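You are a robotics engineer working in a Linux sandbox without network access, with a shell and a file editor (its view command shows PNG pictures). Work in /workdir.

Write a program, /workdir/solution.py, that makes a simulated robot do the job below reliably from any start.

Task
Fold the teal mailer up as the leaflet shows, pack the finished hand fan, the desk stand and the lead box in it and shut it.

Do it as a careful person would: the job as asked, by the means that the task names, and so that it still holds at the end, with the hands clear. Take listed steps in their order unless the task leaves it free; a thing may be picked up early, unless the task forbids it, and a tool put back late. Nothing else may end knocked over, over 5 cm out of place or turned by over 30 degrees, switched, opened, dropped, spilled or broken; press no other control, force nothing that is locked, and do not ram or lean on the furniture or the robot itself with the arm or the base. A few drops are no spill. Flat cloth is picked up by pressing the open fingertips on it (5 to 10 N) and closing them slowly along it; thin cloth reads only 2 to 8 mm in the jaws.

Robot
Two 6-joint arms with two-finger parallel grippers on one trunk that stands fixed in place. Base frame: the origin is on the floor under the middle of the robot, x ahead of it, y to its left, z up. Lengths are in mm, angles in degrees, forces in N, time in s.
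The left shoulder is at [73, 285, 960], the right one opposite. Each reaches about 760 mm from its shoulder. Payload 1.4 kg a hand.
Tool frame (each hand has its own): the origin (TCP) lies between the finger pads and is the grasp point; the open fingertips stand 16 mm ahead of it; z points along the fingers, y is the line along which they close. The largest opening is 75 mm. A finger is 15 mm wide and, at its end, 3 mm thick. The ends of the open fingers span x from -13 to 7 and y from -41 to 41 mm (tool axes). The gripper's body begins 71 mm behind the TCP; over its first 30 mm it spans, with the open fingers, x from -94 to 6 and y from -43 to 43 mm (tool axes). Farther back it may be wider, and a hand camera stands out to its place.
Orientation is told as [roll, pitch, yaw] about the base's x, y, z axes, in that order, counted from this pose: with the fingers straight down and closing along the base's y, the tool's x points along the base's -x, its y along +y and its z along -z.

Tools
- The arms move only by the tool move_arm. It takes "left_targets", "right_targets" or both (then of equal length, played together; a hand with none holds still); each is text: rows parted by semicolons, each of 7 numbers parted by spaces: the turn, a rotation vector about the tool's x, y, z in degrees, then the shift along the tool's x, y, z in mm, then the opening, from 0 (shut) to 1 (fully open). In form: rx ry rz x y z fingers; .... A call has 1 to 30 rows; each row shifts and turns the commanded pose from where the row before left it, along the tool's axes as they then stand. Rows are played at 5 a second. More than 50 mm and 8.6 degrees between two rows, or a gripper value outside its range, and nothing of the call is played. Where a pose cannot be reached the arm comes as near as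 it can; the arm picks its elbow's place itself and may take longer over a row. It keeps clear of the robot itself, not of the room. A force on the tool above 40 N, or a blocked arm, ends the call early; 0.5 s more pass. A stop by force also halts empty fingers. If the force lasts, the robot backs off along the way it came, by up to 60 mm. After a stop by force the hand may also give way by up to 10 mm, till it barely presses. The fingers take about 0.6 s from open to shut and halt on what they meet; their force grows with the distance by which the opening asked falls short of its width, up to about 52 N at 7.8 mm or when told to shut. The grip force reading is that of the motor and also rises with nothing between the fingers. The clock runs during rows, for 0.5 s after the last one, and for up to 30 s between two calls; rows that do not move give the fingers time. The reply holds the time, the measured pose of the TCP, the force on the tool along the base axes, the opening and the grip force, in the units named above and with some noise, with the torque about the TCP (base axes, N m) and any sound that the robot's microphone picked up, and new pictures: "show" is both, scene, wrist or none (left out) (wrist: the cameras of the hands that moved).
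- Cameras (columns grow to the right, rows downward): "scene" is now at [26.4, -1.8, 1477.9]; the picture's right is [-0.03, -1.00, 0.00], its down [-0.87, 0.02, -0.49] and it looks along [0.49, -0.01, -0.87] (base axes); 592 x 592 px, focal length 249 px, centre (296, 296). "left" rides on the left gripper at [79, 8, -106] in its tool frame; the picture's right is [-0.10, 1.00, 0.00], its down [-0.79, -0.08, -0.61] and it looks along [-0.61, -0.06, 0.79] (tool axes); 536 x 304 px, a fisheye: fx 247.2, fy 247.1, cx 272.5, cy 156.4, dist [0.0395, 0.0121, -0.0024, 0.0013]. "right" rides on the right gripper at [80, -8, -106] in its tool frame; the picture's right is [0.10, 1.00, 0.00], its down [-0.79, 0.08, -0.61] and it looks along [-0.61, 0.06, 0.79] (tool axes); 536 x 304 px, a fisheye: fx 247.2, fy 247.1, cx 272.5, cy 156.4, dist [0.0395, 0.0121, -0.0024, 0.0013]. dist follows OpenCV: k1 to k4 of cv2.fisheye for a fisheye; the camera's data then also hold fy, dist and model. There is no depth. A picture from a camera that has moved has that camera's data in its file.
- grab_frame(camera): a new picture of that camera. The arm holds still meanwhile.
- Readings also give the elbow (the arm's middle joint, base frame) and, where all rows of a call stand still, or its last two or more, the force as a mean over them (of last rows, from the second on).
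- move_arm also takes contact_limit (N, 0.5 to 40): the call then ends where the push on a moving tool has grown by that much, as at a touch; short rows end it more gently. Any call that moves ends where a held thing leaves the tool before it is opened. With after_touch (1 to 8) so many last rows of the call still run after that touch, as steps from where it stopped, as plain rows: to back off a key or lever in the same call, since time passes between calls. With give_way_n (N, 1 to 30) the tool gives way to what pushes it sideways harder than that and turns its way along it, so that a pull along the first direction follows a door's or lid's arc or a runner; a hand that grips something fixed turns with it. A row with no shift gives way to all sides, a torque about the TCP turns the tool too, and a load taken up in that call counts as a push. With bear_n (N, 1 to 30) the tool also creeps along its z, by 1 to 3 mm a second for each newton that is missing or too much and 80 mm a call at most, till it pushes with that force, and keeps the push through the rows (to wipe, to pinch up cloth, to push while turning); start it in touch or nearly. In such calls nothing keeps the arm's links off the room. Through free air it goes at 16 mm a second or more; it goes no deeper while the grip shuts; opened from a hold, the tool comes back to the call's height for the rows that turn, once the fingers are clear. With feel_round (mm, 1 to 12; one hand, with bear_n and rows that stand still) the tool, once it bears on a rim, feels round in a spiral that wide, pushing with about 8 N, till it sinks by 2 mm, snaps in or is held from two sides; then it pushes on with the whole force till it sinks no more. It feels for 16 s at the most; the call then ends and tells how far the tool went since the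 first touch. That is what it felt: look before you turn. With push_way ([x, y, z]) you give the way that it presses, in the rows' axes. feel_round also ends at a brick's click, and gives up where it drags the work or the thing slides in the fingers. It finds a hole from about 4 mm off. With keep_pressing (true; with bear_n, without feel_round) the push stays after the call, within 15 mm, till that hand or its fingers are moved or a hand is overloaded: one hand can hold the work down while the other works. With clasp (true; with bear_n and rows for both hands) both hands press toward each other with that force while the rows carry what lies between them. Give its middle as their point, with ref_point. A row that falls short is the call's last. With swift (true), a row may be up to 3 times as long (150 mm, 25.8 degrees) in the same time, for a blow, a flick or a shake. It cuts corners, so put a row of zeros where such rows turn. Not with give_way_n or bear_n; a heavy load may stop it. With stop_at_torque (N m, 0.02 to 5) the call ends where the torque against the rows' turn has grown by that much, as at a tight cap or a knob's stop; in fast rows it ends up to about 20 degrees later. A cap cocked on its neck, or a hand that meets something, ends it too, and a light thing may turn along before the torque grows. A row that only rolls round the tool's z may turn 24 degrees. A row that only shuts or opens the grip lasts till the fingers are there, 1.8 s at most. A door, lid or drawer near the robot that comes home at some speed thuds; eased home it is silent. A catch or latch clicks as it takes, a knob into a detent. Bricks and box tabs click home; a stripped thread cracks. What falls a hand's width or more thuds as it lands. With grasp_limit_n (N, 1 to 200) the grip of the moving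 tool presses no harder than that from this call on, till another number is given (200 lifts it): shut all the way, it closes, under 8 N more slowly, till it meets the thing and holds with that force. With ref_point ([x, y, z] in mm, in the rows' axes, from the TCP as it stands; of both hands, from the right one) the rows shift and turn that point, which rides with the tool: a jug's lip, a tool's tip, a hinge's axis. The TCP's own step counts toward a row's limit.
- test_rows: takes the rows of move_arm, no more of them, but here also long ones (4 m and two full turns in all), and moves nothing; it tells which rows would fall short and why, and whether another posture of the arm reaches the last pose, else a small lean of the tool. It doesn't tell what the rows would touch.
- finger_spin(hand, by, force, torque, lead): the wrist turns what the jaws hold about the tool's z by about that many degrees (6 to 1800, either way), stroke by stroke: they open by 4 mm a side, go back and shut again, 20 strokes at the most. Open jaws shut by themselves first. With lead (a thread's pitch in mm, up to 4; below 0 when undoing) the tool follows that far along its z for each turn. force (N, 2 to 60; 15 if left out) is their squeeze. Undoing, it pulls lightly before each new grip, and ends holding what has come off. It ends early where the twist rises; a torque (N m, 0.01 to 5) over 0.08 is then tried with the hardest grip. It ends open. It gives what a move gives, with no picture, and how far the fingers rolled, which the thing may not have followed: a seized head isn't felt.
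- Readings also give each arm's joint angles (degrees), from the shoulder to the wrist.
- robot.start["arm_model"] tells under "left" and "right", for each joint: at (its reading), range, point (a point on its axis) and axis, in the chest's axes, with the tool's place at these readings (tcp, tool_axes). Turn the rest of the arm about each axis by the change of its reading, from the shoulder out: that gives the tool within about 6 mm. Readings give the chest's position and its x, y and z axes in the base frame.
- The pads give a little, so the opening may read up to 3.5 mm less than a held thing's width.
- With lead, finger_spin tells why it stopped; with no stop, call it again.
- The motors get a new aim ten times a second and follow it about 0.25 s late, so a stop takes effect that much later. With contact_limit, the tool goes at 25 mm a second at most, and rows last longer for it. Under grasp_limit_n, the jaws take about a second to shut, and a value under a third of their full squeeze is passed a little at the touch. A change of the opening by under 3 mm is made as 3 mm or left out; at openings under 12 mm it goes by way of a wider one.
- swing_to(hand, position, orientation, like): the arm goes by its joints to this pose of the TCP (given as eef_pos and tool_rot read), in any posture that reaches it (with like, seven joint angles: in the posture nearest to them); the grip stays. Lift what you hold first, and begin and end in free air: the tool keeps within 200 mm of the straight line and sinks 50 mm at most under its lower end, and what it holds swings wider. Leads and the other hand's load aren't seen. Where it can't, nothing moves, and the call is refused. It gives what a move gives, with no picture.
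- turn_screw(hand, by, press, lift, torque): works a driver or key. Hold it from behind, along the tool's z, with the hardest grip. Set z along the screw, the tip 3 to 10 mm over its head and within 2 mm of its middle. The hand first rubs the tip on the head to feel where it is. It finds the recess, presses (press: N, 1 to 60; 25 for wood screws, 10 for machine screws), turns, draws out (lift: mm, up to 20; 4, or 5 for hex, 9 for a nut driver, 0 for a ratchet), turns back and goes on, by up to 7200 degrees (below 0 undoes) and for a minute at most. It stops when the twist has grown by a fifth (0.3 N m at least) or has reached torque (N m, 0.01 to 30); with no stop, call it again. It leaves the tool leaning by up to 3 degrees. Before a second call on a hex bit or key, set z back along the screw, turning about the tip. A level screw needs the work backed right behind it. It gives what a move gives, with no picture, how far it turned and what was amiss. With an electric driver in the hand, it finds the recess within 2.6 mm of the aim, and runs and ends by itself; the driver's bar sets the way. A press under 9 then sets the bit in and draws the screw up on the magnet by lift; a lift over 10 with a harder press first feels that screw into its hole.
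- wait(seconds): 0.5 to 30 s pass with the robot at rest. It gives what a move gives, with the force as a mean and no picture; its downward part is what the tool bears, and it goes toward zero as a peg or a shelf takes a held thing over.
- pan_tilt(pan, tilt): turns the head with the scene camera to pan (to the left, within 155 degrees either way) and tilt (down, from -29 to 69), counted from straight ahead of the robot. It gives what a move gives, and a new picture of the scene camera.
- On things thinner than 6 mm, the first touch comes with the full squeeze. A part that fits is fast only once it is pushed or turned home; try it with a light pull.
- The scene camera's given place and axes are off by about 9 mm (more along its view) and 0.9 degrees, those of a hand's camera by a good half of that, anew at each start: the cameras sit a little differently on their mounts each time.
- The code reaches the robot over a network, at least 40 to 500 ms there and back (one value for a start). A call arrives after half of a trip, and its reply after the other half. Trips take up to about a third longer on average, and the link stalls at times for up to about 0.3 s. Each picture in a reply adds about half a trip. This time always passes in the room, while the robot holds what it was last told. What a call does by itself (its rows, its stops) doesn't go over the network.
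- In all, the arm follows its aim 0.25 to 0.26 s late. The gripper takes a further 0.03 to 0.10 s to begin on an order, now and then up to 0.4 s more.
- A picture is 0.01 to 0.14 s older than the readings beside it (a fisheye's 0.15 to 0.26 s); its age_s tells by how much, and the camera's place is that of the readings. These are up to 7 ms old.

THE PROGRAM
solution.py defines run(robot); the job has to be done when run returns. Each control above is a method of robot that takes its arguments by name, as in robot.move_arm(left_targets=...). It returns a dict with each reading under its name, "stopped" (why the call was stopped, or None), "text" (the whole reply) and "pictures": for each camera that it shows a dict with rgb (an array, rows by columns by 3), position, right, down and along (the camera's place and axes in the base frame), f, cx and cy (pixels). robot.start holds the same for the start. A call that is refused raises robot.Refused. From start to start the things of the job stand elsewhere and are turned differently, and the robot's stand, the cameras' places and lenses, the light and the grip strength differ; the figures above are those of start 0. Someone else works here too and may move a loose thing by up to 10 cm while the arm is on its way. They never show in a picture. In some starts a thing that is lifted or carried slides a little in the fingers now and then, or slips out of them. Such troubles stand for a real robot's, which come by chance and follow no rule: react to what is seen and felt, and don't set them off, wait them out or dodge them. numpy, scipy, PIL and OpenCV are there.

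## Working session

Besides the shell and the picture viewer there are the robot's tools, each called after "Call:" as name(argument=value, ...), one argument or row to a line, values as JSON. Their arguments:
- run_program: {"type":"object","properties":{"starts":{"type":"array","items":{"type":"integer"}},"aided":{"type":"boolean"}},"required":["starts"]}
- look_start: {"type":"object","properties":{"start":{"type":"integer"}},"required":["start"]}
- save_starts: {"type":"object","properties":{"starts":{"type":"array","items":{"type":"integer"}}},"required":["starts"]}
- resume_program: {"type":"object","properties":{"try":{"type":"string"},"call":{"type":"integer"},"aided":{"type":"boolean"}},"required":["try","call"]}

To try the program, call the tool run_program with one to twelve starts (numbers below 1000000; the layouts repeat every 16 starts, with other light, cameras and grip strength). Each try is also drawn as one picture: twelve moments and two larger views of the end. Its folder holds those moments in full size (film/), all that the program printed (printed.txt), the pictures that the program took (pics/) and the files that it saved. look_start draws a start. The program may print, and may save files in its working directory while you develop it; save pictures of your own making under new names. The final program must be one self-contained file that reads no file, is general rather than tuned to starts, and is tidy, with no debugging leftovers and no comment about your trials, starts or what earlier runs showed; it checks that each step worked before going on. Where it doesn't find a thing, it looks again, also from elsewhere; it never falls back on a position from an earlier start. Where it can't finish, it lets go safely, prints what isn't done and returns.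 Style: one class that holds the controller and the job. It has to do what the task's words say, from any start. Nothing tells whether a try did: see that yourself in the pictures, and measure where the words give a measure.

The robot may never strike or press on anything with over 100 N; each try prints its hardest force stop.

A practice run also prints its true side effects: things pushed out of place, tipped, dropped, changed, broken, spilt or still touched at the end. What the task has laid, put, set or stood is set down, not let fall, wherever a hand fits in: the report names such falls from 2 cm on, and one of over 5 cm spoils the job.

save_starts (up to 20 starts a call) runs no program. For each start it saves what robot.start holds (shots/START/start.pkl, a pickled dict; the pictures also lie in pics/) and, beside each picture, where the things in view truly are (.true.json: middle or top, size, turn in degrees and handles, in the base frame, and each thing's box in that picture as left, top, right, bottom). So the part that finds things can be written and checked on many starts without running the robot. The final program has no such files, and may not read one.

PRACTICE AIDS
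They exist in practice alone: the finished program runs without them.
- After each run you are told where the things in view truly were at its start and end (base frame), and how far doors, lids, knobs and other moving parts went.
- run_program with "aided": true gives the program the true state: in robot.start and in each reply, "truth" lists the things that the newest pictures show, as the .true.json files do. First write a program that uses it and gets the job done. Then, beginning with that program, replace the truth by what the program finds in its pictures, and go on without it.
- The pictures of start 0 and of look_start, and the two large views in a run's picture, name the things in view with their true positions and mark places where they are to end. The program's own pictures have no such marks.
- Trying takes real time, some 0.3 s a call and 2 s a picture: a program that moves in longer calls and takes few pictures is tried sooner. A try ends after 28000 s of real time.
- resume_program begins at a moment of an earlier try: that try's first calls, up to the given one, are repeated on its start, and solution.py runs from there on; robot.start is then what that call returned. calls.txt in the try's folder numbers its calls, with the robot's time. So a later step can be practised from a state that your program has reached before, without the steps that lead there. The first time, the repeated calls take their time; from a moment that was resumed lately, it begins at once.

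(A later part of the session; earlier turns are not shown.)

```bash
cd /workdir && ls && wc -l dev/*.py && cat dev/g0.py dev/g1.py
```

```text
dev
pics
runs
shots
solution.py
start0
view
    49 dev/base.py
    54 dev/cl.py
    84 dev/ctl.py
    70 dev/dbg.py
    24 dev/e1.py
     5 dev/e10.py
    12 dev/e11.py
     2 dev/e12.py
    15 dev/e13.py
    26 dev/e14.py
     2 dev/e15.py
     2 dev/e16.py
    12 dev/e17.py
    13 dev/e18.py
     3 dev/e19.py
    13 dev/e2.py
     5 dev/e20.py
    15 dev/e3.py
    27 dev/e4.py
    25 dev/e5.py
    15 dev/e6.py
    23 dev/e7.py
    22 dev/e8.py
    20 dev/e9.py
    78 dev/fit0.py
    37 dev/fit1.py
    26 dev/fitf.py
    21 dev/fitk.py
    14 dev/fitk2.py
    31 dev/fitk3.py
   178 dev/g0.py
   334 dev/g1.py
   169 dev/g2.py
   137 dev/g3.py
   113 dev/g4.py
    67 dev/g5.py
    16 dev/geo.py
     6 dev/jq.py
    23 dev/kin.py
     9 dev/mk.py
    11 dev/off.py
    35 dev/ov.py
    39 dev/plan.py
    23 dev/sheet.py
   104 dev/sim.py
    12 dev/summ.py
    10 dev/t.py
    14 dev/t2.py
    10 dev/t_ik.py
    17 dev/tips.py
     7 dev/tr.py
    23 dev/vis.py
  2102 total
"""Fold the teal mailer, pack the fan, the desk stand and the lead box in it, and shut it.

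Lengths are in mm and angles in degrees.  The box frame has its origin on the table under the
middle of the mailer's floor, x toward the lid, y to the left and z up.
"""
import itertools
import math
import re

import cv2
import numpy as np
from scipy.ndimage import map_coordinates
from scipy.spatial.transform import Rotation

HANDS = ('left', 'right')
SIDE = {'left': 1, 'right': -1}
OTHER = {'left': 'right', 'right': 'left'}
X, Y, Z = np.eye(3)
TIP, OUTER_TIP = (0, 0, 16), (0, 37.5, 16)                   # spots of the left tool
DOWN = np.diag([-1.0, 1.0, -1.0])
TABLE = 740.0
CARD = 3.0
FRONT_CREASE = np.array([-64, 0, 1.5])

JOINT_RANGE = np.array([[-148, 173], [-88, 118], [2, 175], [-88, 88], [2, 178], [-118, 118]], float)
STIFFNESS = np.radians([75, 75, 75, 14, 12, 10])            # N m per degree
FRICTION = np.array([[0.27, 0.2, 0.15, 1.1, 0.75, 0.9],      # degrees that a moving joint trails,
                     [0, 0.26, 0.32, 1.0, 0, 0]])           # and how that grows with its load

# One half of the flat blank's outline, from the thumb notch round to the middle of the tuck flap.
OUTLINE = [(-128.3, 10), (-128.3, 109.8), (-125.8, 109.8), (-125.8, 144), (-112, 170), (-70, 170),
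           (-65.5, 170), (-65.5, 179.5), (-61.5, 179.5), (-59, 249), (59, 249), (61.5, 179.5),
           (65.5, 179.5), (65.5, 170), (70, 170), (112, 170), (125.8, 144), (125.8, 109.8),
           (129, 109.8), (129, 101.7), (133, 101.7), (137.5, 116), (147, 131), (165, 147.5),
           (185, 158), (228, 158), (249, 101.7), (253.7, 101.7), (253.7, 98), (297, 98), (308, 93),
           (312, 83), (312, 0)]
BLANK = np.array(OUTLINE + [(x, -y) for x, y in OUTLINE[-2::-1]], float)

# The things to pack: size, the width where they are held, the hand that takes them and its squeeze.
FAN, STAND, LEAD_BOX = 'finished hand fan', 'desk stand', 'lead box'
THINGS = {LEAD_BOX: ((75, 36, 22), 36, 'right', 18), STAND: ((68, 38, 26), 36, 'right', 18),
          FAN: ((175, 70, 44), 38, 'left', 35)}


class Failed(Exception):
    """A step of the job could not be done."""


def vec(*values):
    return np.array(values, float)


def unit(v):
    return np.asarray(v, float) / np.linalg.norm(v)


def turn(axis, degrees):
    return Rotation.from_rotvec(unit(axis) * math.radians(degrees)).as_matrix()


def from_rotvec(degrees):
    return Rotation.from_rotvec(np.radians(degrees)).as_matrix()


def to_rotvec(matrix):
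    return np.degrees(Rotation.from_matrix(matrix).as_rotvec())


def sind(degrees):
    return math.sin(math.radians(degrees))


def cosd(degrees):
    return math.cos(math.radians(degrees))


def slant(tilt, toward=0.0):
    """The lean of a hand that is tilted outward and then swung round toward the robot."""
    return tilt * cosd(toward), tilt * sind(toward), -toward


def leaning(out, near=0.0, yaw=0.0):
    """The left tool's axes when it leans outward and toward the robot, with its camera turned outward."""
    return from_rotvec(vec(-out, -near, 0)) @ turn(Z, -yaw) @ DOWN


def forward(hand, q):
    """The TCP's place and axes at these six joint angles, and the Jacobian there (m, rad)."""
    s = SIDE[hand]
    points = np.array([[60, 0, 960], [80, 0, 960], [80, 0, 1224], [325, 0, 1284], [399, 0, 1284],
                       [399, 0, 1284]], float) + 300 * s * Y
    axes = np.array([-s * Z, Y, Y, Y, s * Z, -s * X])
    turns = from_rotvec(axes * (q - vec(0, 0, 90, 0, 90, 0))[:, None])
    R, p = np.eye(3), np.zeros(3)
    for i in range(6):
        shift = points[i] - turns[i] @ points[i]
        points[i], axes[i] = R @ points[i] + p, R @ axes[i]
        p, R = R @ shift + p, R @ turns[i]
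    p = R @ vec(565.3, 300 * s, 1240) + p
    return p, R @ np.column_stack([-Z, Y, X]), np.vstack([np.cross(axes, p - points).T / 1000, axes.T])


def inverse(hand, p, R):
    """The six joint angles for a pose of the TCP, or None where it is out of reach."""
    s = SIDE[hand]
    wrist = p - 166.3 * R[:, 2] - 44 * R[:, 0] - vec(60, 300 * s, 960)
    yaw = math.atan2(wrist[1], wrist[0])
    ahead, across = vec(math.cos(yaw), math.sin(yaw), 0), vec(-math.sin(yaw), math.cos(yaw), 0)
    pitch = math.atan2(-R[2, 2], R[:, 2] @ ahead)
    link = ahead * math.cos(pitch) - Z * math.sin(pitch)
    reach, height = (wrist - 74 * link) @ ahead - 20, (wrist - 74 * link)[2]
    upper, fore, span = 264.0, math.hypot(245, 60), math.hypot(reach, height)
    if not upper - fore < span < upper + fore:
        return None
    lift = math.atan2(height, reach) + math.acos((upper ** 2 + span ** 2 - fore ** 2) / (2 * upper * span))
    slope = math.atan2(height - upper * math.sin(lift), reach - upper * math.cos(lift)) - math.atan2(60, 245)
    level = np.cross(across, link)
    roll = math.atan2(R[:, 0] @ np.cross(R[:, 2], level), R[:, 0] @ level)
    swing = math.asin(np.clip(R[:, 2] @ across, -1, 1))
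    bend = (pitch + slope + math.pi) % (2 * math.pi) - math.pi
    return np.degrees([-s * yaw, math.pi / 2 - lift, lift - slope, bend, math.pi / 2 + s * swing, -s * roll])


def slack(hand, p, R):
    """How many degrees the nearest joint is from the end of its range at a pose."""
    q = inverse(hand, p, R)
    if q is None:
        return -99.0
    return float(min((q - JOINT_RANGE[:, 0]).min(), (JOINT_RANGE[:, 1] - q).min(), q[2] - 22))


def within_reach(hand, p, R):
    """This pose, or the nearest one that the arm reaches by leaning the tool about its fingertips."""
    across = np.cross(Z, p - vec(60, 300 * SIDE[hand], 0))
    for lean in sorted(range(-40, 41, 2), key=abs):
        leaned = turn(across, lean) @ R
        place = p + 16 * (R - leaned)[:, 2]
        if slack(hand, place, leaned) > 3:
            return place, leaned
    raise Failed(f'the {hand} hand cannot reach {np.round(p)}')


def project(picture, place, axes, points):
    """Pixels of points for a camera at this place, with these axes (right, down, along)."""
    d = (points - place) @ axes
    if 'dist' not in picture:
        return d[..., :2] / np.maximum(d[..., 2:], 1.0) * picture['f'] + vec(picture['cx'], picture['cy'])
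    r = np.hypot(d[..., 0], d[..., 1]) + 1e-9
    t = np.arctan2(r, d[..., 2])
    bent = t * np.polyval([*picture['dist'][::-1], 1], np.minimum(t, 1.5) ** 2)
    return d[..., :2] * (bent / r)[..., None] * vec(picture['f'], picture['fy']) + vec(picture['cx'], picture['cy'])


def sample(image, pixels):
    return map_coordinates(image, [pixels[..., 1] - 0.5, pixels[..., 0] - 0.5], order=1, cval=np.nan)


def colours(picture):
    """How teal, how bright and how blue each pixel is."""
    r, g, b = np.moveaxis(cv2.GaussianBlur(picture['rgb'].astype(np.float32), (0, 0), 0.7), -1, 0)
    return (g - r) / (g + r + 20), (r + g + b) / 3, (b - g) / (b + g + 20)


def camera_axes(picture):
    u, _, v = np.linalg.svd(np.column_stack([picture['right'], picture['down'], picture['along']]))
    return u @ v


def along_polygon(corners, spacing):
    """Points along a polygon's longer sides, and the sides' directions there."""
    points, ways = [], []
    for a, b in zip(corners[:-1], corners[1:]):
        count = int(np.linalg.norm(b - a) / spacing - 0.4)
        points += [a + (b - a) * (i + 0.5) / count for i in range(count)]
        ways += [unit(b - a)] * max(count, 0)
    return np.array(points), np.array(ways)


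class MailerJob:
    carried = None

    def __init__(self, robot):
        self.robot = robot
        self.reading = robot.start
        self.command = {hand: self.read_pose(hand) for hand in HANDS}
        self.goal = dict(self.command)
        self.opening = {hand: min(1.0, self.reading[hand + '_opening'] / 75) for hand in HANDS}
        self.heading = {hand: np.zeros(6) for hand in HANDS}
        self.push = {hand: np.zeros(3) for hand in HANDS}
        self.trim = {hand: np.zeros(6) for hand in HANDS}
        self.error = {hand: np.zeros(24) for hand in HANDS}
        self.origin, self.yaw = vec(350, 0, TABLE), 0.0
        self.head = self.held = None

    # ------------------------------------------------------------------ the arms

    def call(self, control, **arguments):
        reply = getattr(self.robot, control)(**arguments)
        if 'left_eef_pos' in reply:
            self.reading = reply
        return reply

    def read_pose(self, hand):
        angles = Rotation.from_euler('xyz', self.reading[hand + '_tool_rot'], degrees=True)
        return vec(*self.reading[hand + '_eef_pos']), angles.as_matrix() @ DOWN

    def read_joints(self, hand):
        q = inverse(hand, *self.read_pose(hand))
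        return np.delete(vec(*self.reading[hand + '_joint angles']), 2) if q is None else q

    @staticmethod
    def weight_torque(hand, q):
        """The torque that a kilogram at the hand's middle puts on each joint."""
        _, R, J = forward(hand, q)
        return -9.81 * (J[2] + np.cross(J[3:].T, R @ vec(-0.04, 0, -0.11))[:, 2])

    def trail(self, hand, q):
        """By how much friction holds each joint back from its command."""
        return (FRICTION[0] + FRICTION[1] * np.abs(self.weight_torque(hand, q))) * self.heading[hand]

    def misreading(self, hand, q):
        """By how much the joints truly stand off their readings: an offset and a sag."""
        return self.error[hand][:6] + self.error[hand][6:12] * self.weight_torque(hand, q)

    def pose(self, hand):
        """Where the TCP truly is."""
        q = self.read_joints(hand)
        return forward(hand, q + self.misreading(hand, q))[:2]

    def joints_for(self, hand, p, R):
        """The readings at which the TCP truly has this pose."""
        q = inverse(hand, *within_reach(hand, p, R))
        return q - self.misreading(hand, q - self.misreading(hand, q))

    def swing(self, hand, p, R):
        """Go to a pose through free air, which also makes the commanded pose known."""
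        q = self.joints_for(hand, p, R)
        self.heading[hand] = np.sign(q - self.read_joints(hand))
        self.command[hand] = forward(hand, q + self.trail(hand, q))[:2]
        angles = Rotation.from_matrix(self.command[hand][1] @ DOWN).as_euler('xyz', degrees=True)
        self.call('swing_to', hand=hand, position=self.command[hand][0].tolist(), orientation=angles.tolist(),
                  like=np.insert(q, 2, 0).tolist())
        self.goal[hand], self.push[hand], self.trim[hand] = (p, R), np.zeros(3), np.zeros(6)

    def move(self, left=None, right=None, step=25.0, show=None, **options):
        """Take one hand or both through waypoints (place, axes, opening, force on the work).

        What a waypoint leaves out stays as it is.  Each joint is led by what friction and the
        force will hold it back.
        """
        ways = {}
        for hand, way in (('left', left), ('right', right)):
            if way is not None:
                ways[hand] = [(*self.goal[hand], self.opening[hand], self.push[hand])]
                for point in way:
                    point = (*point, None, None, None, None)[:4]
                    ways[hand].append(tuple(old if new is None else new for old, new in zip(ways[hand][-1], point)))
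        rows = {hand: [] for hand in ways}
        for i in range(1, max(map(len, ways.values()))):
            legs = {hand: (way[min(i, len(way)) - 1], way[min(i, len(way) - 1)]) for hand, way in ways.items()}
            count = max(max((np.linalg.norm(b[0] - a[0]) + 2.5 * np.linalg.norm(b[3] - a[3])) / step,
                            np.linalg.norm(to_rotvec(a[1].T @ b[1])) / 6.5, 1) for a, b in legs.values())
            for hand, (a, b) in legs.items():
                spin = to_rotvec(a[1].T @ b[1])
                rows[hand] += [(a[0] + t * (b[0] - a[0]), a[1] @ from_rotvec(t * spin), b[2], a[3] + t * (b[3] - a[3]))
                               for t in np.linspace(0, 1, math.ceil(count - 1e-6) + 1)[1:]]
        total, first = len(next(iter(rows.values()))), 0
        while first < total:
            aims = {hand: [self.aim(hand, *row) for row in rows[hand][first:first + 24]] for hand in ways}
            reply, played = self.play(aims, **options, **({'show': show} if show and first + 24 >= total else {}))
            if reply['stopped'] and (self.carried or 'left the tool' not in reply['stopped']):
                break
            first += played
        return reply

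    def aim(self, hand, p, R, opening, push):
        """The pose to command so that the hand comes to (p, R) and pushes with this force."""
        q = self.joints_for(hand, p, R)
        arm = forward(hand, q)[2].T @ np.vstack([np.eye(3), np.cross(R[:, 2] * 0.016, np.eye(3)).T])
        change = q - self.joints_for(hand, *self.goal[hand])
        self.heading[hand] = np.clip(self.heading[hand] + change / 0.15, -1, 1)
        self.goal[hand], self.opening[hand], self.push[hand] = (p, R), opening, push
        q = q + self.trail(hand, q) + arm @ push / STIFFNESS + self.trim[hand]
        return (*forward(hand, np.clip(q, JOINT_RANGE[:, 0] + 1, JOINT_RANGE[:, 1] - 1))[:2], opening)

    def play(self, aims, **options):
        """Send commanded poses as rows, halving those that are too long; also tells how many were played."""
        texts, numbers = {hand: [] for hand in aims}, []
        for i in range(len(next(iter(aims.values())))):
            parts = max(max(np.linalg.norm(aims[hand][i][0] - self.command[hand][0]) / 48,
                            np.linalg.norm(to_rotvec(self.command[hand][1].T @ aims[hand][i][1])) / 8.4, 1)
                        for hand in aims)
            parts = math.ceil(parts)
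            numbers += [i] * parts
            for hand in aims:
                (p0, R0), (p1, R1, opening) = self.command[hand], aims[hand][i]
                spin = to_rotvec(R0.T @ R1) / parts
                for k in range(parts):
                    shift = (R0 @ from_rotvec(spin * k)).T @ (p1 - p0) / parts
                    texts[hand].append(' '.join(f'{v:.3f}' for v in (*spin, *shift, opening)))
                self.command[hand] = (p1, R1)
        for first in range(0, len(numbers), 30):
            reply = self.call('move_arm', **{h + '_targets': '; '.join(texts[h][first:first + 30]) for h in aims},
                              **options)
            if reply['stopped'] or 'short' in reply['text']:
                for h in aims:
                    self.command[h], self.goal[h] = self.read_pose(h), self.pose(h)
                    self.push[h], self.trim[h], self.heading[h] = np.zeros(3), np.zeros(6), np.zeros(6)
                row = re.search(r'in row (\d+)', reply['text'])
                played = numbers[min(first + int(row[1]), len(numbers)) - 1] if row else numbers[-1]
                return dict(reply, stopped=reply['stopped'] or 'fell short'), max(played, 1)
        return reply, numbers[-1] + 1

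    def settle(self, *hands, within=1.5, tries=3):
        """Take out what is left of the joints' lag while the hands are in free air."""
        for _ in range(tries):
            late = [h for h in hands if np.linalg.norm(self.pose(h)[0] - self.goal[h][0]) > within]
            if not late:
                return
            for hand in late:
                lag = self.joints_for(hand, *self.goal[hand]) - self.read_joints(hand)
                far = np.abs(lag) > vec(0.08, 0.08, 0.1, 0.2, 0.2, 0.4)
                onward = far & (lag * self.heading[hand] > 0.9 * np.abs(lag))
                self.trim[hand] = np.clip(self.trim[hand] + np.where(onward, lag, 0), -2, 2)
                self.heading[hand] = np.where(far, np.sign(lag), self.heading[hand])
            self.move(**{hand: [()] for hand in late})

    # ------------------------------------------------------------------ frames

    def axes(self):
        return turn(Z, self.yaw)

    def to_base(self, point):
        return self.origin + np.asarray(point, float) @ self.axes().T

    def to_box(self, point):
        return (point - self.origin) @ self.axes()

    def at(self, point, R, opening=None, push=(0, 0, 0), spot=(0, 0, 16)):
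        """The waypoint that puts a spot of the tool at a point of the box frame."""
        R = self.axes() @ R
        return self.to_base(point) - R @ vec(*spot), R, opening, self.axes() @ vec(*push)

    def where(self, hand, spot=(0, 0, 16)):
        p, R = self.pose(hand)
        return self.to_box(p + R @ vec(*spot))

    # ------------------------------------------------------------------ the cameras

    def shot(self, camera, reply=None):
        """A picture, with the camera's calibrated place and axes added to it."""
        reply = reply or self.call('grab_frame', camera=camera)
        picture = dict(reply['pictures'][camera], name=camera)
        picture['teal'], picture['bright'], picture['blue'] = colours(picture)
        place, axes = vec(*picture['position']), camera_axes(picture)
        if camera == 'scene':
            picture['view'] = self.head or (place, axes)
        else:
            p, R = self.read_pose(camera)
            picture['joints'], picture['mount'] = self.read_joints(camera), (R.T @ (place - p), R.T @ axes)
            picture['view'] = self.hand_view(picture, self.error[camera])
        return picture

    def hand_view(self, picture, error):
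        hand, q = picture['name'], picture['joints']
        p, R, _ = forward(hand, q + error[:6] + error[6:12] * self.weight_torque(hand, q))
        return p + R @ (picture['mount'][0] + error[12:15]), R @ from_rotvec(error[15:18]) @ picture['mount'][1]

    def find_blank(self, picture):
        """Place the flat blank by laying its shape over the teal on the table."""
        cell = 4.0
        xs, ys = np.arange(-60, 980, cell), np.arange(-640, 640, cell)
        ground = np.stack(np.broadcast_arrays(xs[:, None], ys[None], TABLE), -1)
        teal = ((picture['teal'] > 0.12) & (picture['blue'] < 0.09)).astype(np.float32)
        teal = np.nan_to_num(sample(teal, project(picture, *picture['view'], ground)))
        best = (0.0,)
        for yaw in range(-70, 71, 2):
            shape = np.zeros((190, 190), np.float32)
            corners = (BLANK @ turn(Z, yaw)[:2, :2].T / cell + 95)[:, ::-1]
            cv2.fillPoly(shape, [np.round(corners * 16).astype(np.int32)], 1, shift=4)
            shape = (2 * shape - cv2.dilate(shape, np.ones((9, 9)))) / shape.sum()
            score = cv2.filter2D(teal, -1, shape, borderType=cv2.BORDER_CONSTANT)
            i, j = np.unravel_index(score.argmax(), score.shape)
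            best = max(best, (score[i, j], xs[i], ys[j], yaw))
        if best[0] < 0.7:
            return False
        self.origin, self.yaw = vec(best[1], best[2], TABLE), float(best[3])
        return True

    def fit_blank(self, picture):
        """The camera's place and axes in the box frame, from the flat blank's outline.

        Also gives the weight matrix of that estimate; None where too little of the outline shows.
        """
        points, ways = along_polygon(np.c_[BLANK, np.full(len(BLANK), CARD)], 6)
        outward = np.cross(Z, ways)
        place, axes = self.to_box(picture['view'][0]), self.axes().T @ picture['view'][1]
        spread = vec(20, 20, 20, 5, 5, 5) if picture['name'] != 'scene' else vec(15, 15, 15, 2, 2, 2)

        def pixels(x, p):
            return project(picture, place + x[:3], from_rotvec(x[3:]) @ axes, p)

        x = np.zeros(6)
        for reach in (30, 25, 20, 12, 8, 5, 4, 3) if picture['name'] != 'scene' else (8, 5, 3, 3):
            uv = pixels(x, points)
            normal = (pixels(x, points + ways) - uv)[:, ::-1] * vec(1, -1)
            normal /= np.linalg.norm(normal, axis=1)[:, None]
            normal *= np.sign(np.sum(normal * (pixels(x, points + outward) - uv), 1))[:, None]
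            s = np.arange(-reach - 3, reach + 3.1, 0.5)
            line = uv[:, None] + s[None, :, None] * normal[:, None]
            teal, bright = sample(picture['teal'], line), sample(picture['bright'], line)
            border = (teal[:, :-12] > 0.13) & (teal[:, 12:] < 0.04) & (bright[:, 12:] > 0.9 * bright[:, :-12])
            drop = np.nan_to_num(np.where(border, teal[:, 4:-8] - teal[:, 8:-4], 0))
            drop *= np.exp(-0.5 * (s[6:-6] / reach) ** 2)
            good = drop.max(1) > 0.03
            if good.sum() < 40:
                return None
            first = drop.argmax(1)[good]
            across = np.take_along_axis(teal[good], first[:, None] + np.arange(13), 1)
            share = np.clip((across - across[:, -1:]) / (across[:, :1] - across[:, -1:]), 0, 1).sum(1)
            found = uv[good] + (s[first] + 0.5 * share - 0.25)[:, None] * normal[good]
            prior = (reach / 3 / spread) ** 2
            for _ in range(4):
                miss = np.array([np.sum((pixels(x + 0.01 * d, points[good]) - found) * normal[good], 1)
                                 for d in np.vstack([np.zeros(6), np.eye(6)])])
                slope, weight = (miss[1:] - miss[0]) / 0.01, 1 / (1 + (4 * miss[0] / reach) ** 2)
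                information = (slope * weight) @ slope.T + np.diag(prior)
                x = x - np.linalg.solve(information, slope @ (weight * miss[0]) + prior * x)
        if np.median(np.abs(miss[0])) > 0.8:
            return None
        return place + x[:3], from_rotvec(x[3:]) @ axes, information

    @staticmethod
    def find_fingertips(pictures):
        """The pixels of the two open fingertips: the ends of what is dark in all of the pictures."""
        green = np.percentile([p['rgb'][..., 1] for p in pictures], 70, axis=0).astype(np.float32)
        green = cv2.resize(cv2.GaussianBlur(green, (0, 0), 0.6), None, fx=4, fy=4, interpolation=cv2.INTER_CUBIC)
        tips = []
        for sign in (-1, 1):
            u, v = np.round(4 * project(pictures[0], *pictures[0]['mount'], vec(7, 39 * sign, 16))).astype(int)
            window = green[v - 100:v + 200, u - 130:u + 130]
            dark = window < (np.percentile(window, 3) + np.percentile(window, 65)) / 2
            _, labels = cv2.connectedComponents(dark.astype(np.uint8))
            finger = np.bincount(labels[-1][labels[-1] > 0], minlength=1).argmax()
            rows, columns = np.nonzero((labels == finger) & dark)
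            if not len(rows) or rows.min() == 0:
                return None
            tips.append(vec(columns[rows < rows.min() + 6].mean() + 0.5 + u - 130, rows.min() + v - 100) / 4)
        return np.array(tips)

    def solve_calibration(self, sights, tips):
        """Fit both arms' misreadings, their cameras' mounts and the blank's place to the sights."""
        spread = np.r_[1, 2.5, 2.5, 3, 1.5, 2, 0.01, 0.6, 0.5, 0.6, 0.6, 0.1, 4, 4, 5, 0.4, 0.4, 0.4]
        usual = np.r_[np.zeros(6), 0, 0.3, 0, 0.9, 0.6, 0, np.zeros(6)]
        loose = np.diag(vec(1.0, 1.0, 1.0, 0.2, 0.2, 0.2) ** 2)
        weights = [np.linalg.cholesky(np.linalg.inv(np.linalg.inv(fit[2]) + loose)).T for _, fit in sights]

        def misses(x):
            errors = {'left': x[:18], 'right': x[18:36]}
            origin, axes = vec(x[36], x[37], TABLE), turn(Z, x[38])
            out = [(errors[hand] - usual) / spread for hand in HANDS]
            for (picture, fit), weight in zip(sights, weights):
                hand = picture['name']
                place, view = picture['view'] if hand == 'scene' else self.hand_view(picture, errors[hand])
                miss = np.r_[(place - origin) @ axes - fit[0], to_rotvec(axes.T @ view @ fit[1].T)]
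                out.append(miss / vec(7, 7, 8, 0.7, 0.7, 0.7) if hand == 'scene' else weight @ miss)
            for hand in HANDS:
                picture = next(p for p, _ in sights if p['name'] == hand)
                place, view = picture['mount'][0] + errors[hand][12:15], from_rotvec(errors[hand][15:18])
                seen = project(picture, place, view @ picture['mount'][1], np.array([[7, -39, 16], [7, 39, 16]]))
                out.append((seen - tips[hand]).ravel() / 0.5)
            return np.concatenate(out)

        x = np.r_[self.error['left'][:18], self.error['right'][:18], self.origin[:2], self.yaw]
        for _ in range(3):
            miss = misses(x)
            slope = np.array([misses(x + 0.01 * d) - miss for d in np.eye(len(x))]) / 0.01
            x = x - np.linalg.solve(slope @ slope.T, slope @ miss)
        self.error = {'left': x[:18], 'right': x[18:36]}
        self.origin, self.yaw = vec(x[36], x[37], TABLE), x[38]
        return misses(x)[36:]

    def park(self, *hands):
        self.move(**{hand: [(vec(240, 430 * SIDE[hand], 960), DOWN, 1.0, np.zeros(3))] for hand in hands}, step=45)

    def calibrate(self):
        """Find the blank and use it as the target that calibrates the arms and all three cameras."""
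        for hand in HANDS:
            self.swing(hand, vec(240, 430 * SIDE[hand], 960), DOWN)
        scene = self.shot('scene', self.call('pan_tilt', pan=0, tilt=58))
        if not self.find_blank(scene):
            raise Failed('the mailer was not found')
        sights, tips = [(scene, self.fit_blank(scene))], {}
        views = [((-10, 150, 90), 10, 0, 0), ((20, 120, 60), 45, 30, 0), ((60, 130, 90), 85, 0, 25),
                 ((150, 60, 70), 30, 0, -25), ((40, 10, 100), 50, -20, 10), ((0, 190, 50), 0, 35, -10)]
        for hand in HANDS:
            s, pictures = SIDE[hand], []
            for (x, y, z), yaw, inward, ahead in views:
                R = turn(X, -s * inward) @ turn(Y, -ahead) @ turn(Z, -s * yaw) @ DOWN
                point = self.to_base((x, s * y, z)) - 16 * R[:, 2]
                if slack(hand, point, R) > 8:
                    self.move(**{hand: [(point, R, 1.0), ()]}, step=45)
                    pictures.append(self.shot(hand))
            self.park(hand)
            tips[hand] = self.find_fingertips(pictures)
            sights += [(p, fit) for p in pictures for fit in [self.fit_blank(p)] if fit]
        miss = self.solve_calibration(sights, tips)
        self.head = self.to_base(sights[0][1][0]), self.axes() @ sights[0][1][1]
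        self.goal = {hand: self.pose(hand) for hand in HANDS}
        self.debug('calibrated', len(sights), np.round(np.std(miss), 2), np.round(np.abs(miss).max(), 2), self.origin, self.yaw)
```

```bash
cd /workdir && cat dev/g2.py dev/g3.py
```

```text
    # ------------------------------------------------------------------ hand poses in the box frame

    def way(self, hand, point, lean, opening=None, push=(0, 0, 0), spot=TIP):
        """A waypoint that is told as for the left hand, and mirrored for the right one.

        The lean is (outward, toward the robot, camera turned outward); the spot of the tool
        comes to the point.
        """
        mirror = vec(1, SIDE[hand], 1)
        R = lean if np.ndim(lean) == 2 else leaning(*lean)
        return self.at(mirror * point, R * mirror * mirror[:, None], opening, mirror * push, mirror * spot)

    def go(self, hand, *points, **options):
        return self.move(**{hand: [self.way(hand, *point) for point in points]}, **options)

    def hold(self, hand, point, lean, force=11):
        """Press the box's floor down with the shut fingertips."""
        x, y = point
        self.go(hand, ((x, y + 40, 100), lean, 0), step=40)
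        self.land(hand, (x, y, 3), lean, 0, TIP)
        self.go(hand, ((x, y, 3), lean, 0, (0, 0, -force)), step=6)
        self.held = hand, (x, y), lean, force

    def let_go(self):
        hand, (x, y), lean, _ = self.held
        self.go(hand, ((x, y, 3), lean), ((x, y + 40, 100), lean), step=35)
        self.held = None

    def land(self, hand, point, lean, opening, spot, force=4):
        """Bring a spot of the tool down on what lies at a point, slowly at the end."""
        point, free = vec(*point), (0, 0, 0)
        self.go(hand, (point + 28 * Z, lean, opening, free, spot), step=22)
        self.go(hand, (point + 11 * Z, lean, opening, free, spot), step=9)
        self.go(hand, (point, lean, opening, (0, 0, -force), spot), step=3.5)

    def lift_edge(self, hand, hinge, outward, length, lean, opening, spot, force, angle):
        """Raise a flat panel to an angle by a fingertip that presses on its cut edge."""
        def way(a, push, beyond=0.0):
            return hinge + (length + beyond) * (outward * cosd(a) + Z * sind(a)), lean, opening, push, spot

        self.land(hand, way(0, 0, 8)[0], lean, opening, spot, 1.5)
        self.go(hand, way(0, -force[0] * outward - 1 * Z), step=4)
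        self.go(hand, *[way(a, -np.interp(a, (0, angle), force) * outward + Z * min(a / 8, 1.5))
                        for a in np.linspace(0, angle, 9)[1:]], step=4)
        self.note_step(f'edge {angle}', hand, spot)
        return way

    def pry(self, hand, hinge, outward, length, lean, spot, force):
        """Bend a flat panel so that it stays a little off the table and a fingertip gets under it."""
        way = self.lift_edge(hand, hinge, outward, length, lean, 1, spot, (force, 0.75 * force), 28)
        self.call('wait', seconds=1)
        self.go(hand, way(20, -0.5 * force * outward), way(12, (0, 0, 0), 12), step=6)
        self.note_step('left', hand, spot)

    def carry(self, x, y, yaw, grips):
        """Slide the mailer to a place with both hands, which are on it at the given waypoints."""
        def spots():
            return np.array([self.to_base(self.where(hand))[:2] for hand in HANDS])

        first, start = spots(), np.r_[self.origin[:2], self.yaw]
        aim = now = start
        for _ in range(3):
            rest = vec(x, y, yaw) - now
            if np.linalg.norm(rest * (1, 1, 3)) < 6:
                break
            ways = {hand: [] for hand in HANDS}
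            for *place, self.yaw in np.linspace(aim, aim + rest, 2 + int(abs(rest[2]) / 6))[1:]:
                self.origin = vec(*place, TABLE)
                for hand in HANDS:
                    p, R, opening, push = self.way(hand, *grips[hand])
                    drag = p - (ways[hand] or [self.goal[hand]])[-1][0]
                    ways[hand].append((p, R, opening, push + 3.5 * drag / (np.linalg.norm(drag) + 2)))
            self.move(**ways, step=10)
            aim, last = aim + rest, spots()
            spin = np.angle(complex(*(last[1] - last[0])) / complex(*(first[1] - first[0])), deg=True)
            now = np.r_[last.mean(0) + turn(Z, spin)[:2, :2] @ (start[:2] - first.mean(0)), start[2] + spin]
            self.debug('carried', now)
        self.origin, self.yaw = vec(*now[:2], TABLE), now[2]
        self.move(**{hand: [self.way(hand, *grips[hand])] for hand in HANDS}, step=10)

    def both(self, *points, **options):
        return self.move(**{hand: [self.way(hand, *point) for point in points] for hand in HANDS}, **options)

    def slide_box(self, x, y, yaw=0.0, half=150):
        """Slide the mailer over the table under the shut fingertips of both hands."""
        lean = (20, 5, 85)
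        self.both(((-15, half + 50, 110), lean, 0), step=40)
        self.both(((-15, half, 30), lean), step=22)
        self.both(((-15, half, 14), lean), step=9)
        press = ((-15, half, 3), lean, 0, (0, 0, -5))
        self.both(press, step=3.5)
        self.carry(x, y, yaw, {hand: press for hand in HANDS})
        self.note_step('slid', 'left')
        self.both(((-15, half, 3), lean), ((-15, half + 50, 110), lean), step=25)

    def relax(self, hand):
        """Take the hand's present pose as its goal, so that it no longer pulls."""
        self.move(**{hand: [(*self.pose(hand), None, np.zeros(3))]})

    @staticmethod
    def on_wing(wall, wing, twist, opening=0.0, push=(0, 0, 0), back=0.0, lid=0.0):
        """The waypoint of a hand that has the lid by a wing, at these angles of back wall and wing."""
        R = turn(Z, -twist) @ turn(X, -90) @ DOWN
        point = vec(0, 101.7, 0) + turn(X, wing) @ (vec(73, 36 if twist < 10 else 30, 0) - back * R[:, 2])
        T = turn(Y, -wall - lid)
        return vec(64 + 65 * cosd(wall), 0, 1.5 + 65 * sind(wall)) + T @ point, T @ turn(X, wing) @ R, opening, push, (0, 0, 4)

    @staticmethod
    def on_front_wall(wall, opening=0.0, push=(0, 0, 0), back=0.0, tilt=0.0, flat=0.0):
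        """The waypoint of a hand that has the front wall, with the floor tilted up about the back wall's crease."""
        R = turn(Y, tilt + wall - 90) @ leaning(33, 0, 90)
        point = vec(64, 0, 1.5) + turn(Y, tilt) @ (vec(-128, 68, 0) + 44 * vec(-cosd(wall - flat), 0, sind(wall - flat)))
        return point - back * R[:, 2], R, opening, push, (0, 0, 4)

    def pinch(self, hand, point):
        """Shut the fingers at a waypoint, and tell whether card is between them."""
        self.go(hand, point, point, point)
        return 1 < self.reading[hand + '_opening'] < 6

    def take_wing(self, hand):
        """Pry up one of the lid's wings and pinch it."""
        way = self.on_wing
        self.hold(OTHER[hand], (190, 70), (25, 15, 60))
        twist = np.interp(self.origin[0], (315, 385), (-12, -20))
        hinge, steep = vec(206, 101.7, 0), way(0, 73, twist)[1]
        self.go(hand, ((197, 170, 70), steep, 1, (0, 0, 0), OUTER_TIP), step=40)
        self.pry(hand, hinge, Y, 56.3, steep, OUTER_TIP, 8)
        self.lift_edge(hand, hinge, Y, 54, steep, 0.4, (0, 15, 16), (5, 1), 48)
        self.go(hand, way(0, 58, twist, 0.2, back=20), way(0, 58, twist, 0.2), step=6)
        if not self.pinch(hand, way(0, 58, twist)):
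            raise Failed('the wing was missed')
        self.note_step('pinch', hand)
        self.let_go()
        return twist

    def lift_back_wall(self, hand, twist):
        """Raise lid and back wall half way, and take the wing anew with the hand turned for the rest."""
        way = self.on_wing
        self.go(hand, *[way(a, np.interp(a, (20, 45, 65), (58, 45, 30)), twist,
                            push=min(a / 25, 2 + a / 60) * vec(-sind(a), 0, cosd(a))) for a in np.linspace(5, 60, 12)], step=12)
        self.call('wait', seconds=3)
        self.note_step('bw 60', hand)
        self.go(hand, way(42, 35, twist), way(42, 35, twist, 0.16), way(42, 35, twist, 0.16), way(42, 32, 21, 0.16, back=-10), step=10)
        if not self.pinch(hand, way(42, 32, 21, back=-10)):
            raise Failed('the wing slipped')
        self.note_step('regrip', hand, cam=1)

    def overbend_back_wall(self, hand):
        """Bend the back wall so far that it springs back to about upright."""
        def way(wall, down, ahead):
            return self.on_wing(wall, np.interp(wall, (45, 65, 90, 150), (30, 15, -3, -12)), 21,
                                push=ahead * vec(-sind(wall), 0, cosd(wall)) - down * Z, lid=np.interp(wall, (135, 160), (0, -7)))

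        for part in np.array_split(np.linspace(54, 160, 18), 4):
            self.go(hand, *[way(a, np.interp(a, (70, 95), (0, 7)), 2 + a / 60) for a in part], step=12)
            self.note_step(f'bw {part[-1]:.0f}', hand)
        self.call('wait', seconds=6)
        self.note_step('held', hand)
        self.go(hand, *[way(a, (a - 80) / 12, 0) for a in (150, 130, 115, 100, 90)], step=18)
        self.note_step('back', hand)

    def raise_back_wall(self, hand):
        twist = self.take_wing(hand)
        self.hold(OTHER[hand], (4, 166), (23, 18, -50))
        self.note_step('holder', OTHER[hand])
        self.lift_back_wall(hand, twist)
        self.overbend_back_wall(hand)

    def note_grip(self, hand, hinged=True):
        """Note how the hand lies on the front wall, or on a fixed wall, while the floor is on the table."""
        p, R = self.pose(hand)
        R = self.axes().T @ R
        normal = R[:, 1] * np.sign(R[0, 1])
        T = turn(Y, math.degrees(math.atan2(normal[0], normal[2]))) if hinged else np.eye(3)
        self.grip = hand, T.T @ (self.to_box(p) - FRONT_CREASE), T.T @ R, hinged

    def follow_grip(self):
        """Tell the mailer's place from the hand that holds it."""
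        hand, p, R, _ = self.grip
        place, axes = self.pose(hand)
        across = axes @ R.T @ Y
        self.yaw = math.degrees(math.atan2(-across[0], across[1]))
        self.origin = (place - axes @ R.T @ p - self.axes() @ FRONT_CREASE) * (1, 1, 0) + TABLE * Z
        self.debug('  grip says', self.origin, round(self.yaw, 1))

    def steady(self, wall=88, down=8, heel=0):
        """The waypoint of the hand that holds the mailer; heel lifts the left side."""
        _, p, R, hinged = self.grip
        T, H, edge = turn(Y, wall * hinged), turn(X, heel), vec(0, -113 * np.sign(heel), 0)
        return self.at(edge + H @ (FRONT_CREASE + T @ p - edge), H @ T @ R, 0, -down * Z, (0, 0, 0))

    def steer(self, *points, **options):
        return self.move(**{self.grip[0]: points}, **options)

    def shift_box(self, x, y):
        """Slide the mailer to a place by its front wall, square to the robot."""
        self.steer(self.steady(down=2), step=10)
        self.origin, self.yaw = vec(x, y, TABLE), 0.0
        self.steer(self.steady(down=2), self.steady(), step=14)
        self.locate()
        self.note_grip(self.grip[0], self.grip[3])
        self.steer(self.steady())

    def raise_front_wall(self, hand):
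        """Tip the mailer back by its lid, take the front wall, set the floor down and bend the wall past upright."""
        other, way = OTHER[hand], self.on_front_wall
        self.let_go()
        self.origin, self.yaw = vec(345, 10 * SIDE[hand], TABLE), 0.0
        self.go(other, *[self.on_wing(a, np.interp(a, (38, 80), (25, 0)), 21) for a in (78, 64, 50, 38)], step=14)
        self.note_step('tipped', other)
        away = [self.way(other, *self.on_wing(38, 25, 21, 0.3, back=back)) for back in (0, 0, 50)]
        self.locate()
        tilt = self.tilt
        bend = 56 - tilt
        self.go(hand, way(bend, 0.9, back=80, tilt=tilt, flat=0.8 * bend), step=40)
        self.go(hand, way(bend, 0.9, tilt=tilt, flat=0.8 * bend), step=12)
        self.note_step('round', hand, cam=1)
        if not self.pinch(hand, way(bend, tilt=tilt, flat=0.4 * bend)):
            raise Failed('the front wall was missed')
        self.note_step('front pinch', hand)
        self.move(**{other: away + [self.way(other, (110, 290, 170), (35, 10, 20))]}, step=25)
        self.note_step('released', hand)
        self.go(hand, *[way(90 - (90 - bend) * t / tilt, tilt=t, push=(0, 0, 9 * t / tilt - 9)) for t in np.linspace(tilt, 0, 5)[1:]], step=12)
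        self.locate()
        self.note_grip(hand)
        self.note_step('down', hand)
        self.steer(*[self.steady(a, 9) for a in (90, 100, 108)], step=10)
        self.call('wait', seconds=5)
        self.note_step('fw 120', hand)
        self.steer(self.steady(100, 6), self.steady(90, 4), step=14)
        self.note_step('fw 90', hand)

    def fold_ears(self, hand, far=158):
        """Push the two ears on this hand's side far in, so that they spring back to square."""
        for end, leans, height, ahead in ((1, [(46, 30, -15), (43, 34, -32), (42, 36, -40)], 32, 1.5),
                                          (-1, [(14, 14, 0), (12, 20, 0), (8, 6, 0)], 45, 10.5)):
            def way(a, radius=44, up=0.0, force=0.0):
                along, inward = vec(-end * sind(a), cosd(a), 0), vec(-end * cosd(a), -sind(a), 0)
                lean = [np.interp(a, (0, 90, 150), part) for part in zip(*leans)]
                return vec(64 * end, 109.8, height + up) + radius * along - 7 * inward, lean, 0, force * inward

            self.go(hand, ((60 * end, 235, 115), leans[0], 0), ((103 * end, 205, height + 18), leans[0]), step=35)
            aim = far - 22
            self.go(hand, way(-35, 54), *[way(a, force=1 + a / 100) for a in np.linspace(0, aim, 10)], step=14)
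            for _ in range(3):
                x, y, _ = (self.where(hand) * (-end, SIDE[hand], 1)) + (64, -109.8, 0)
                short = far - math.degrees(math.atan2(x, y) % (2 * math.pi) + math.asin(ahead / math.hypot(x, y)))
                self.note_step(f'ear {end} {far - short:.0f}', hand)
                if short < 2:
                    break
                aim += min(short, 20)
                self.go(hand, way(aim, force=2.5), step=6)
            self.call('wait', seconds=3)
            self.note_step(f'ear {end}', hand, cam=1)
            self.go(hand, way(120), way(90, up=15), ((0, 185, 95), (25, 24, 0)), step=20)
            self.note_step('ear left', hand)

    def roll_side_wall(self, hand):
        """Raise a side panel, roll its inner wall over the ears and squeeze it home."""
        def way(outer, top, lean, opening=0.0, reach=43.0, force=0.0, off=3.0):
            angles = outer + top * vec(0, 0.5, 1)
            along = np.array([vec(0, cosd(a), sind(a)) for a in angles])
            normal = np.cross(X, along[2])
            point = vec(-22, 113.3, 1.5) + vec(65, 6.7, reach) @ along - off * normal
            return point, (lean, 18, 0), opening, force * normal, (0, -37.5 * opening, 16)

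        lean = (52, 10, 0)
        self.go(hand, ((-35, 280, 110), lean, 0), step=35)
        self.steer(self.steady(70, 1, 8 * SIDE[hand]), step=14)
        self.go(hand, ((-35, 275, 14), lean), ((-35, 228, 12), lean), step=14)
        self.note_step('under', hand, cam=1)
        self.move(**{hand: [self.way(hand, (-35, 222, 22), lean)], self.grip[0]: [self.steady(70, down=7)]}, step=10)
        self.note_step('lowered', hand, cam=1)
        self.go(hand, way(25, 6, 52, off=10), way(45, 18, 50, off=6), way(65, 28, 42, force=1), step=12)
        self.note_step('65', hand)
        self.go(hand, way(82, 38, 32, force=1), step=12)
        self.steer(self.steady(90, down=9), step=12)
        self.follow_grip()
        self.go(hand, way(90, 55, 18, 0.5, force=1.5), step=12)
        self.note_step('90', hand)
        self.go(hand, way(90, 75, 2, 0.9, force=2), way(90, 95, -12, 1, force=3), step=10)
        self.note_step('over', hand, cam=1)
        self.go(hand, way(90, 110, -12, 1, force=4), way(90, 122, -10, 0.95, force=4), step=8)
        self.note_step('astride', hand, cam=1)
        final = (-22, 110, 24), (0, 18, 0), 0, (0, 0, -3)
        self.go(hand, *[((-22, y, z), (lean, 18, 0), opening, (0, 0, -3))
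                        for y, z, lean, opening in ((103, 32, -9, 0.8), (104, 29, -7, 0.62), (106, 26, -4, 0.42), (108, 24, -2, 0.22))], step=8)
        self.note_step('closing', hand, cam=1)
        self.go(hand, final, final, final, step=8)
        self.note_step('squeezed', hand)
        press = (-22, 110, 27), (0, 18, 0), 0, (0, 0, -21)
        self.go(hand, press, step=8)
        heard = ''.join(self.go(hand, press, press, grasp_limit_n=limit)['text'] for limit in (14, 9))
        self.note_step(f'pressed {heard.count("click")}', hand)
        self.move(**{hand: [(*self.pose(hand), 0, np.zeros(3))]}, grasp_limit_n=200, step=12)
        self.note_step('relaxed', hand)

    def hand_over(self, hand):
        """Hold the mailer by the finished side wall, and let go of the front wall."""
        other = OTHER[hand]
        self.follow_grip()
        self.note_grip(hand, hinged=False)
        self.steer(self.steady())
        self.go(other, self.on_front_wall(90, 0.3), self.on_front_wall(90, 0.3), self.on_front_wall(90, 0.3, back=50), step=20)
        self.note_step('handed over', hand)
```

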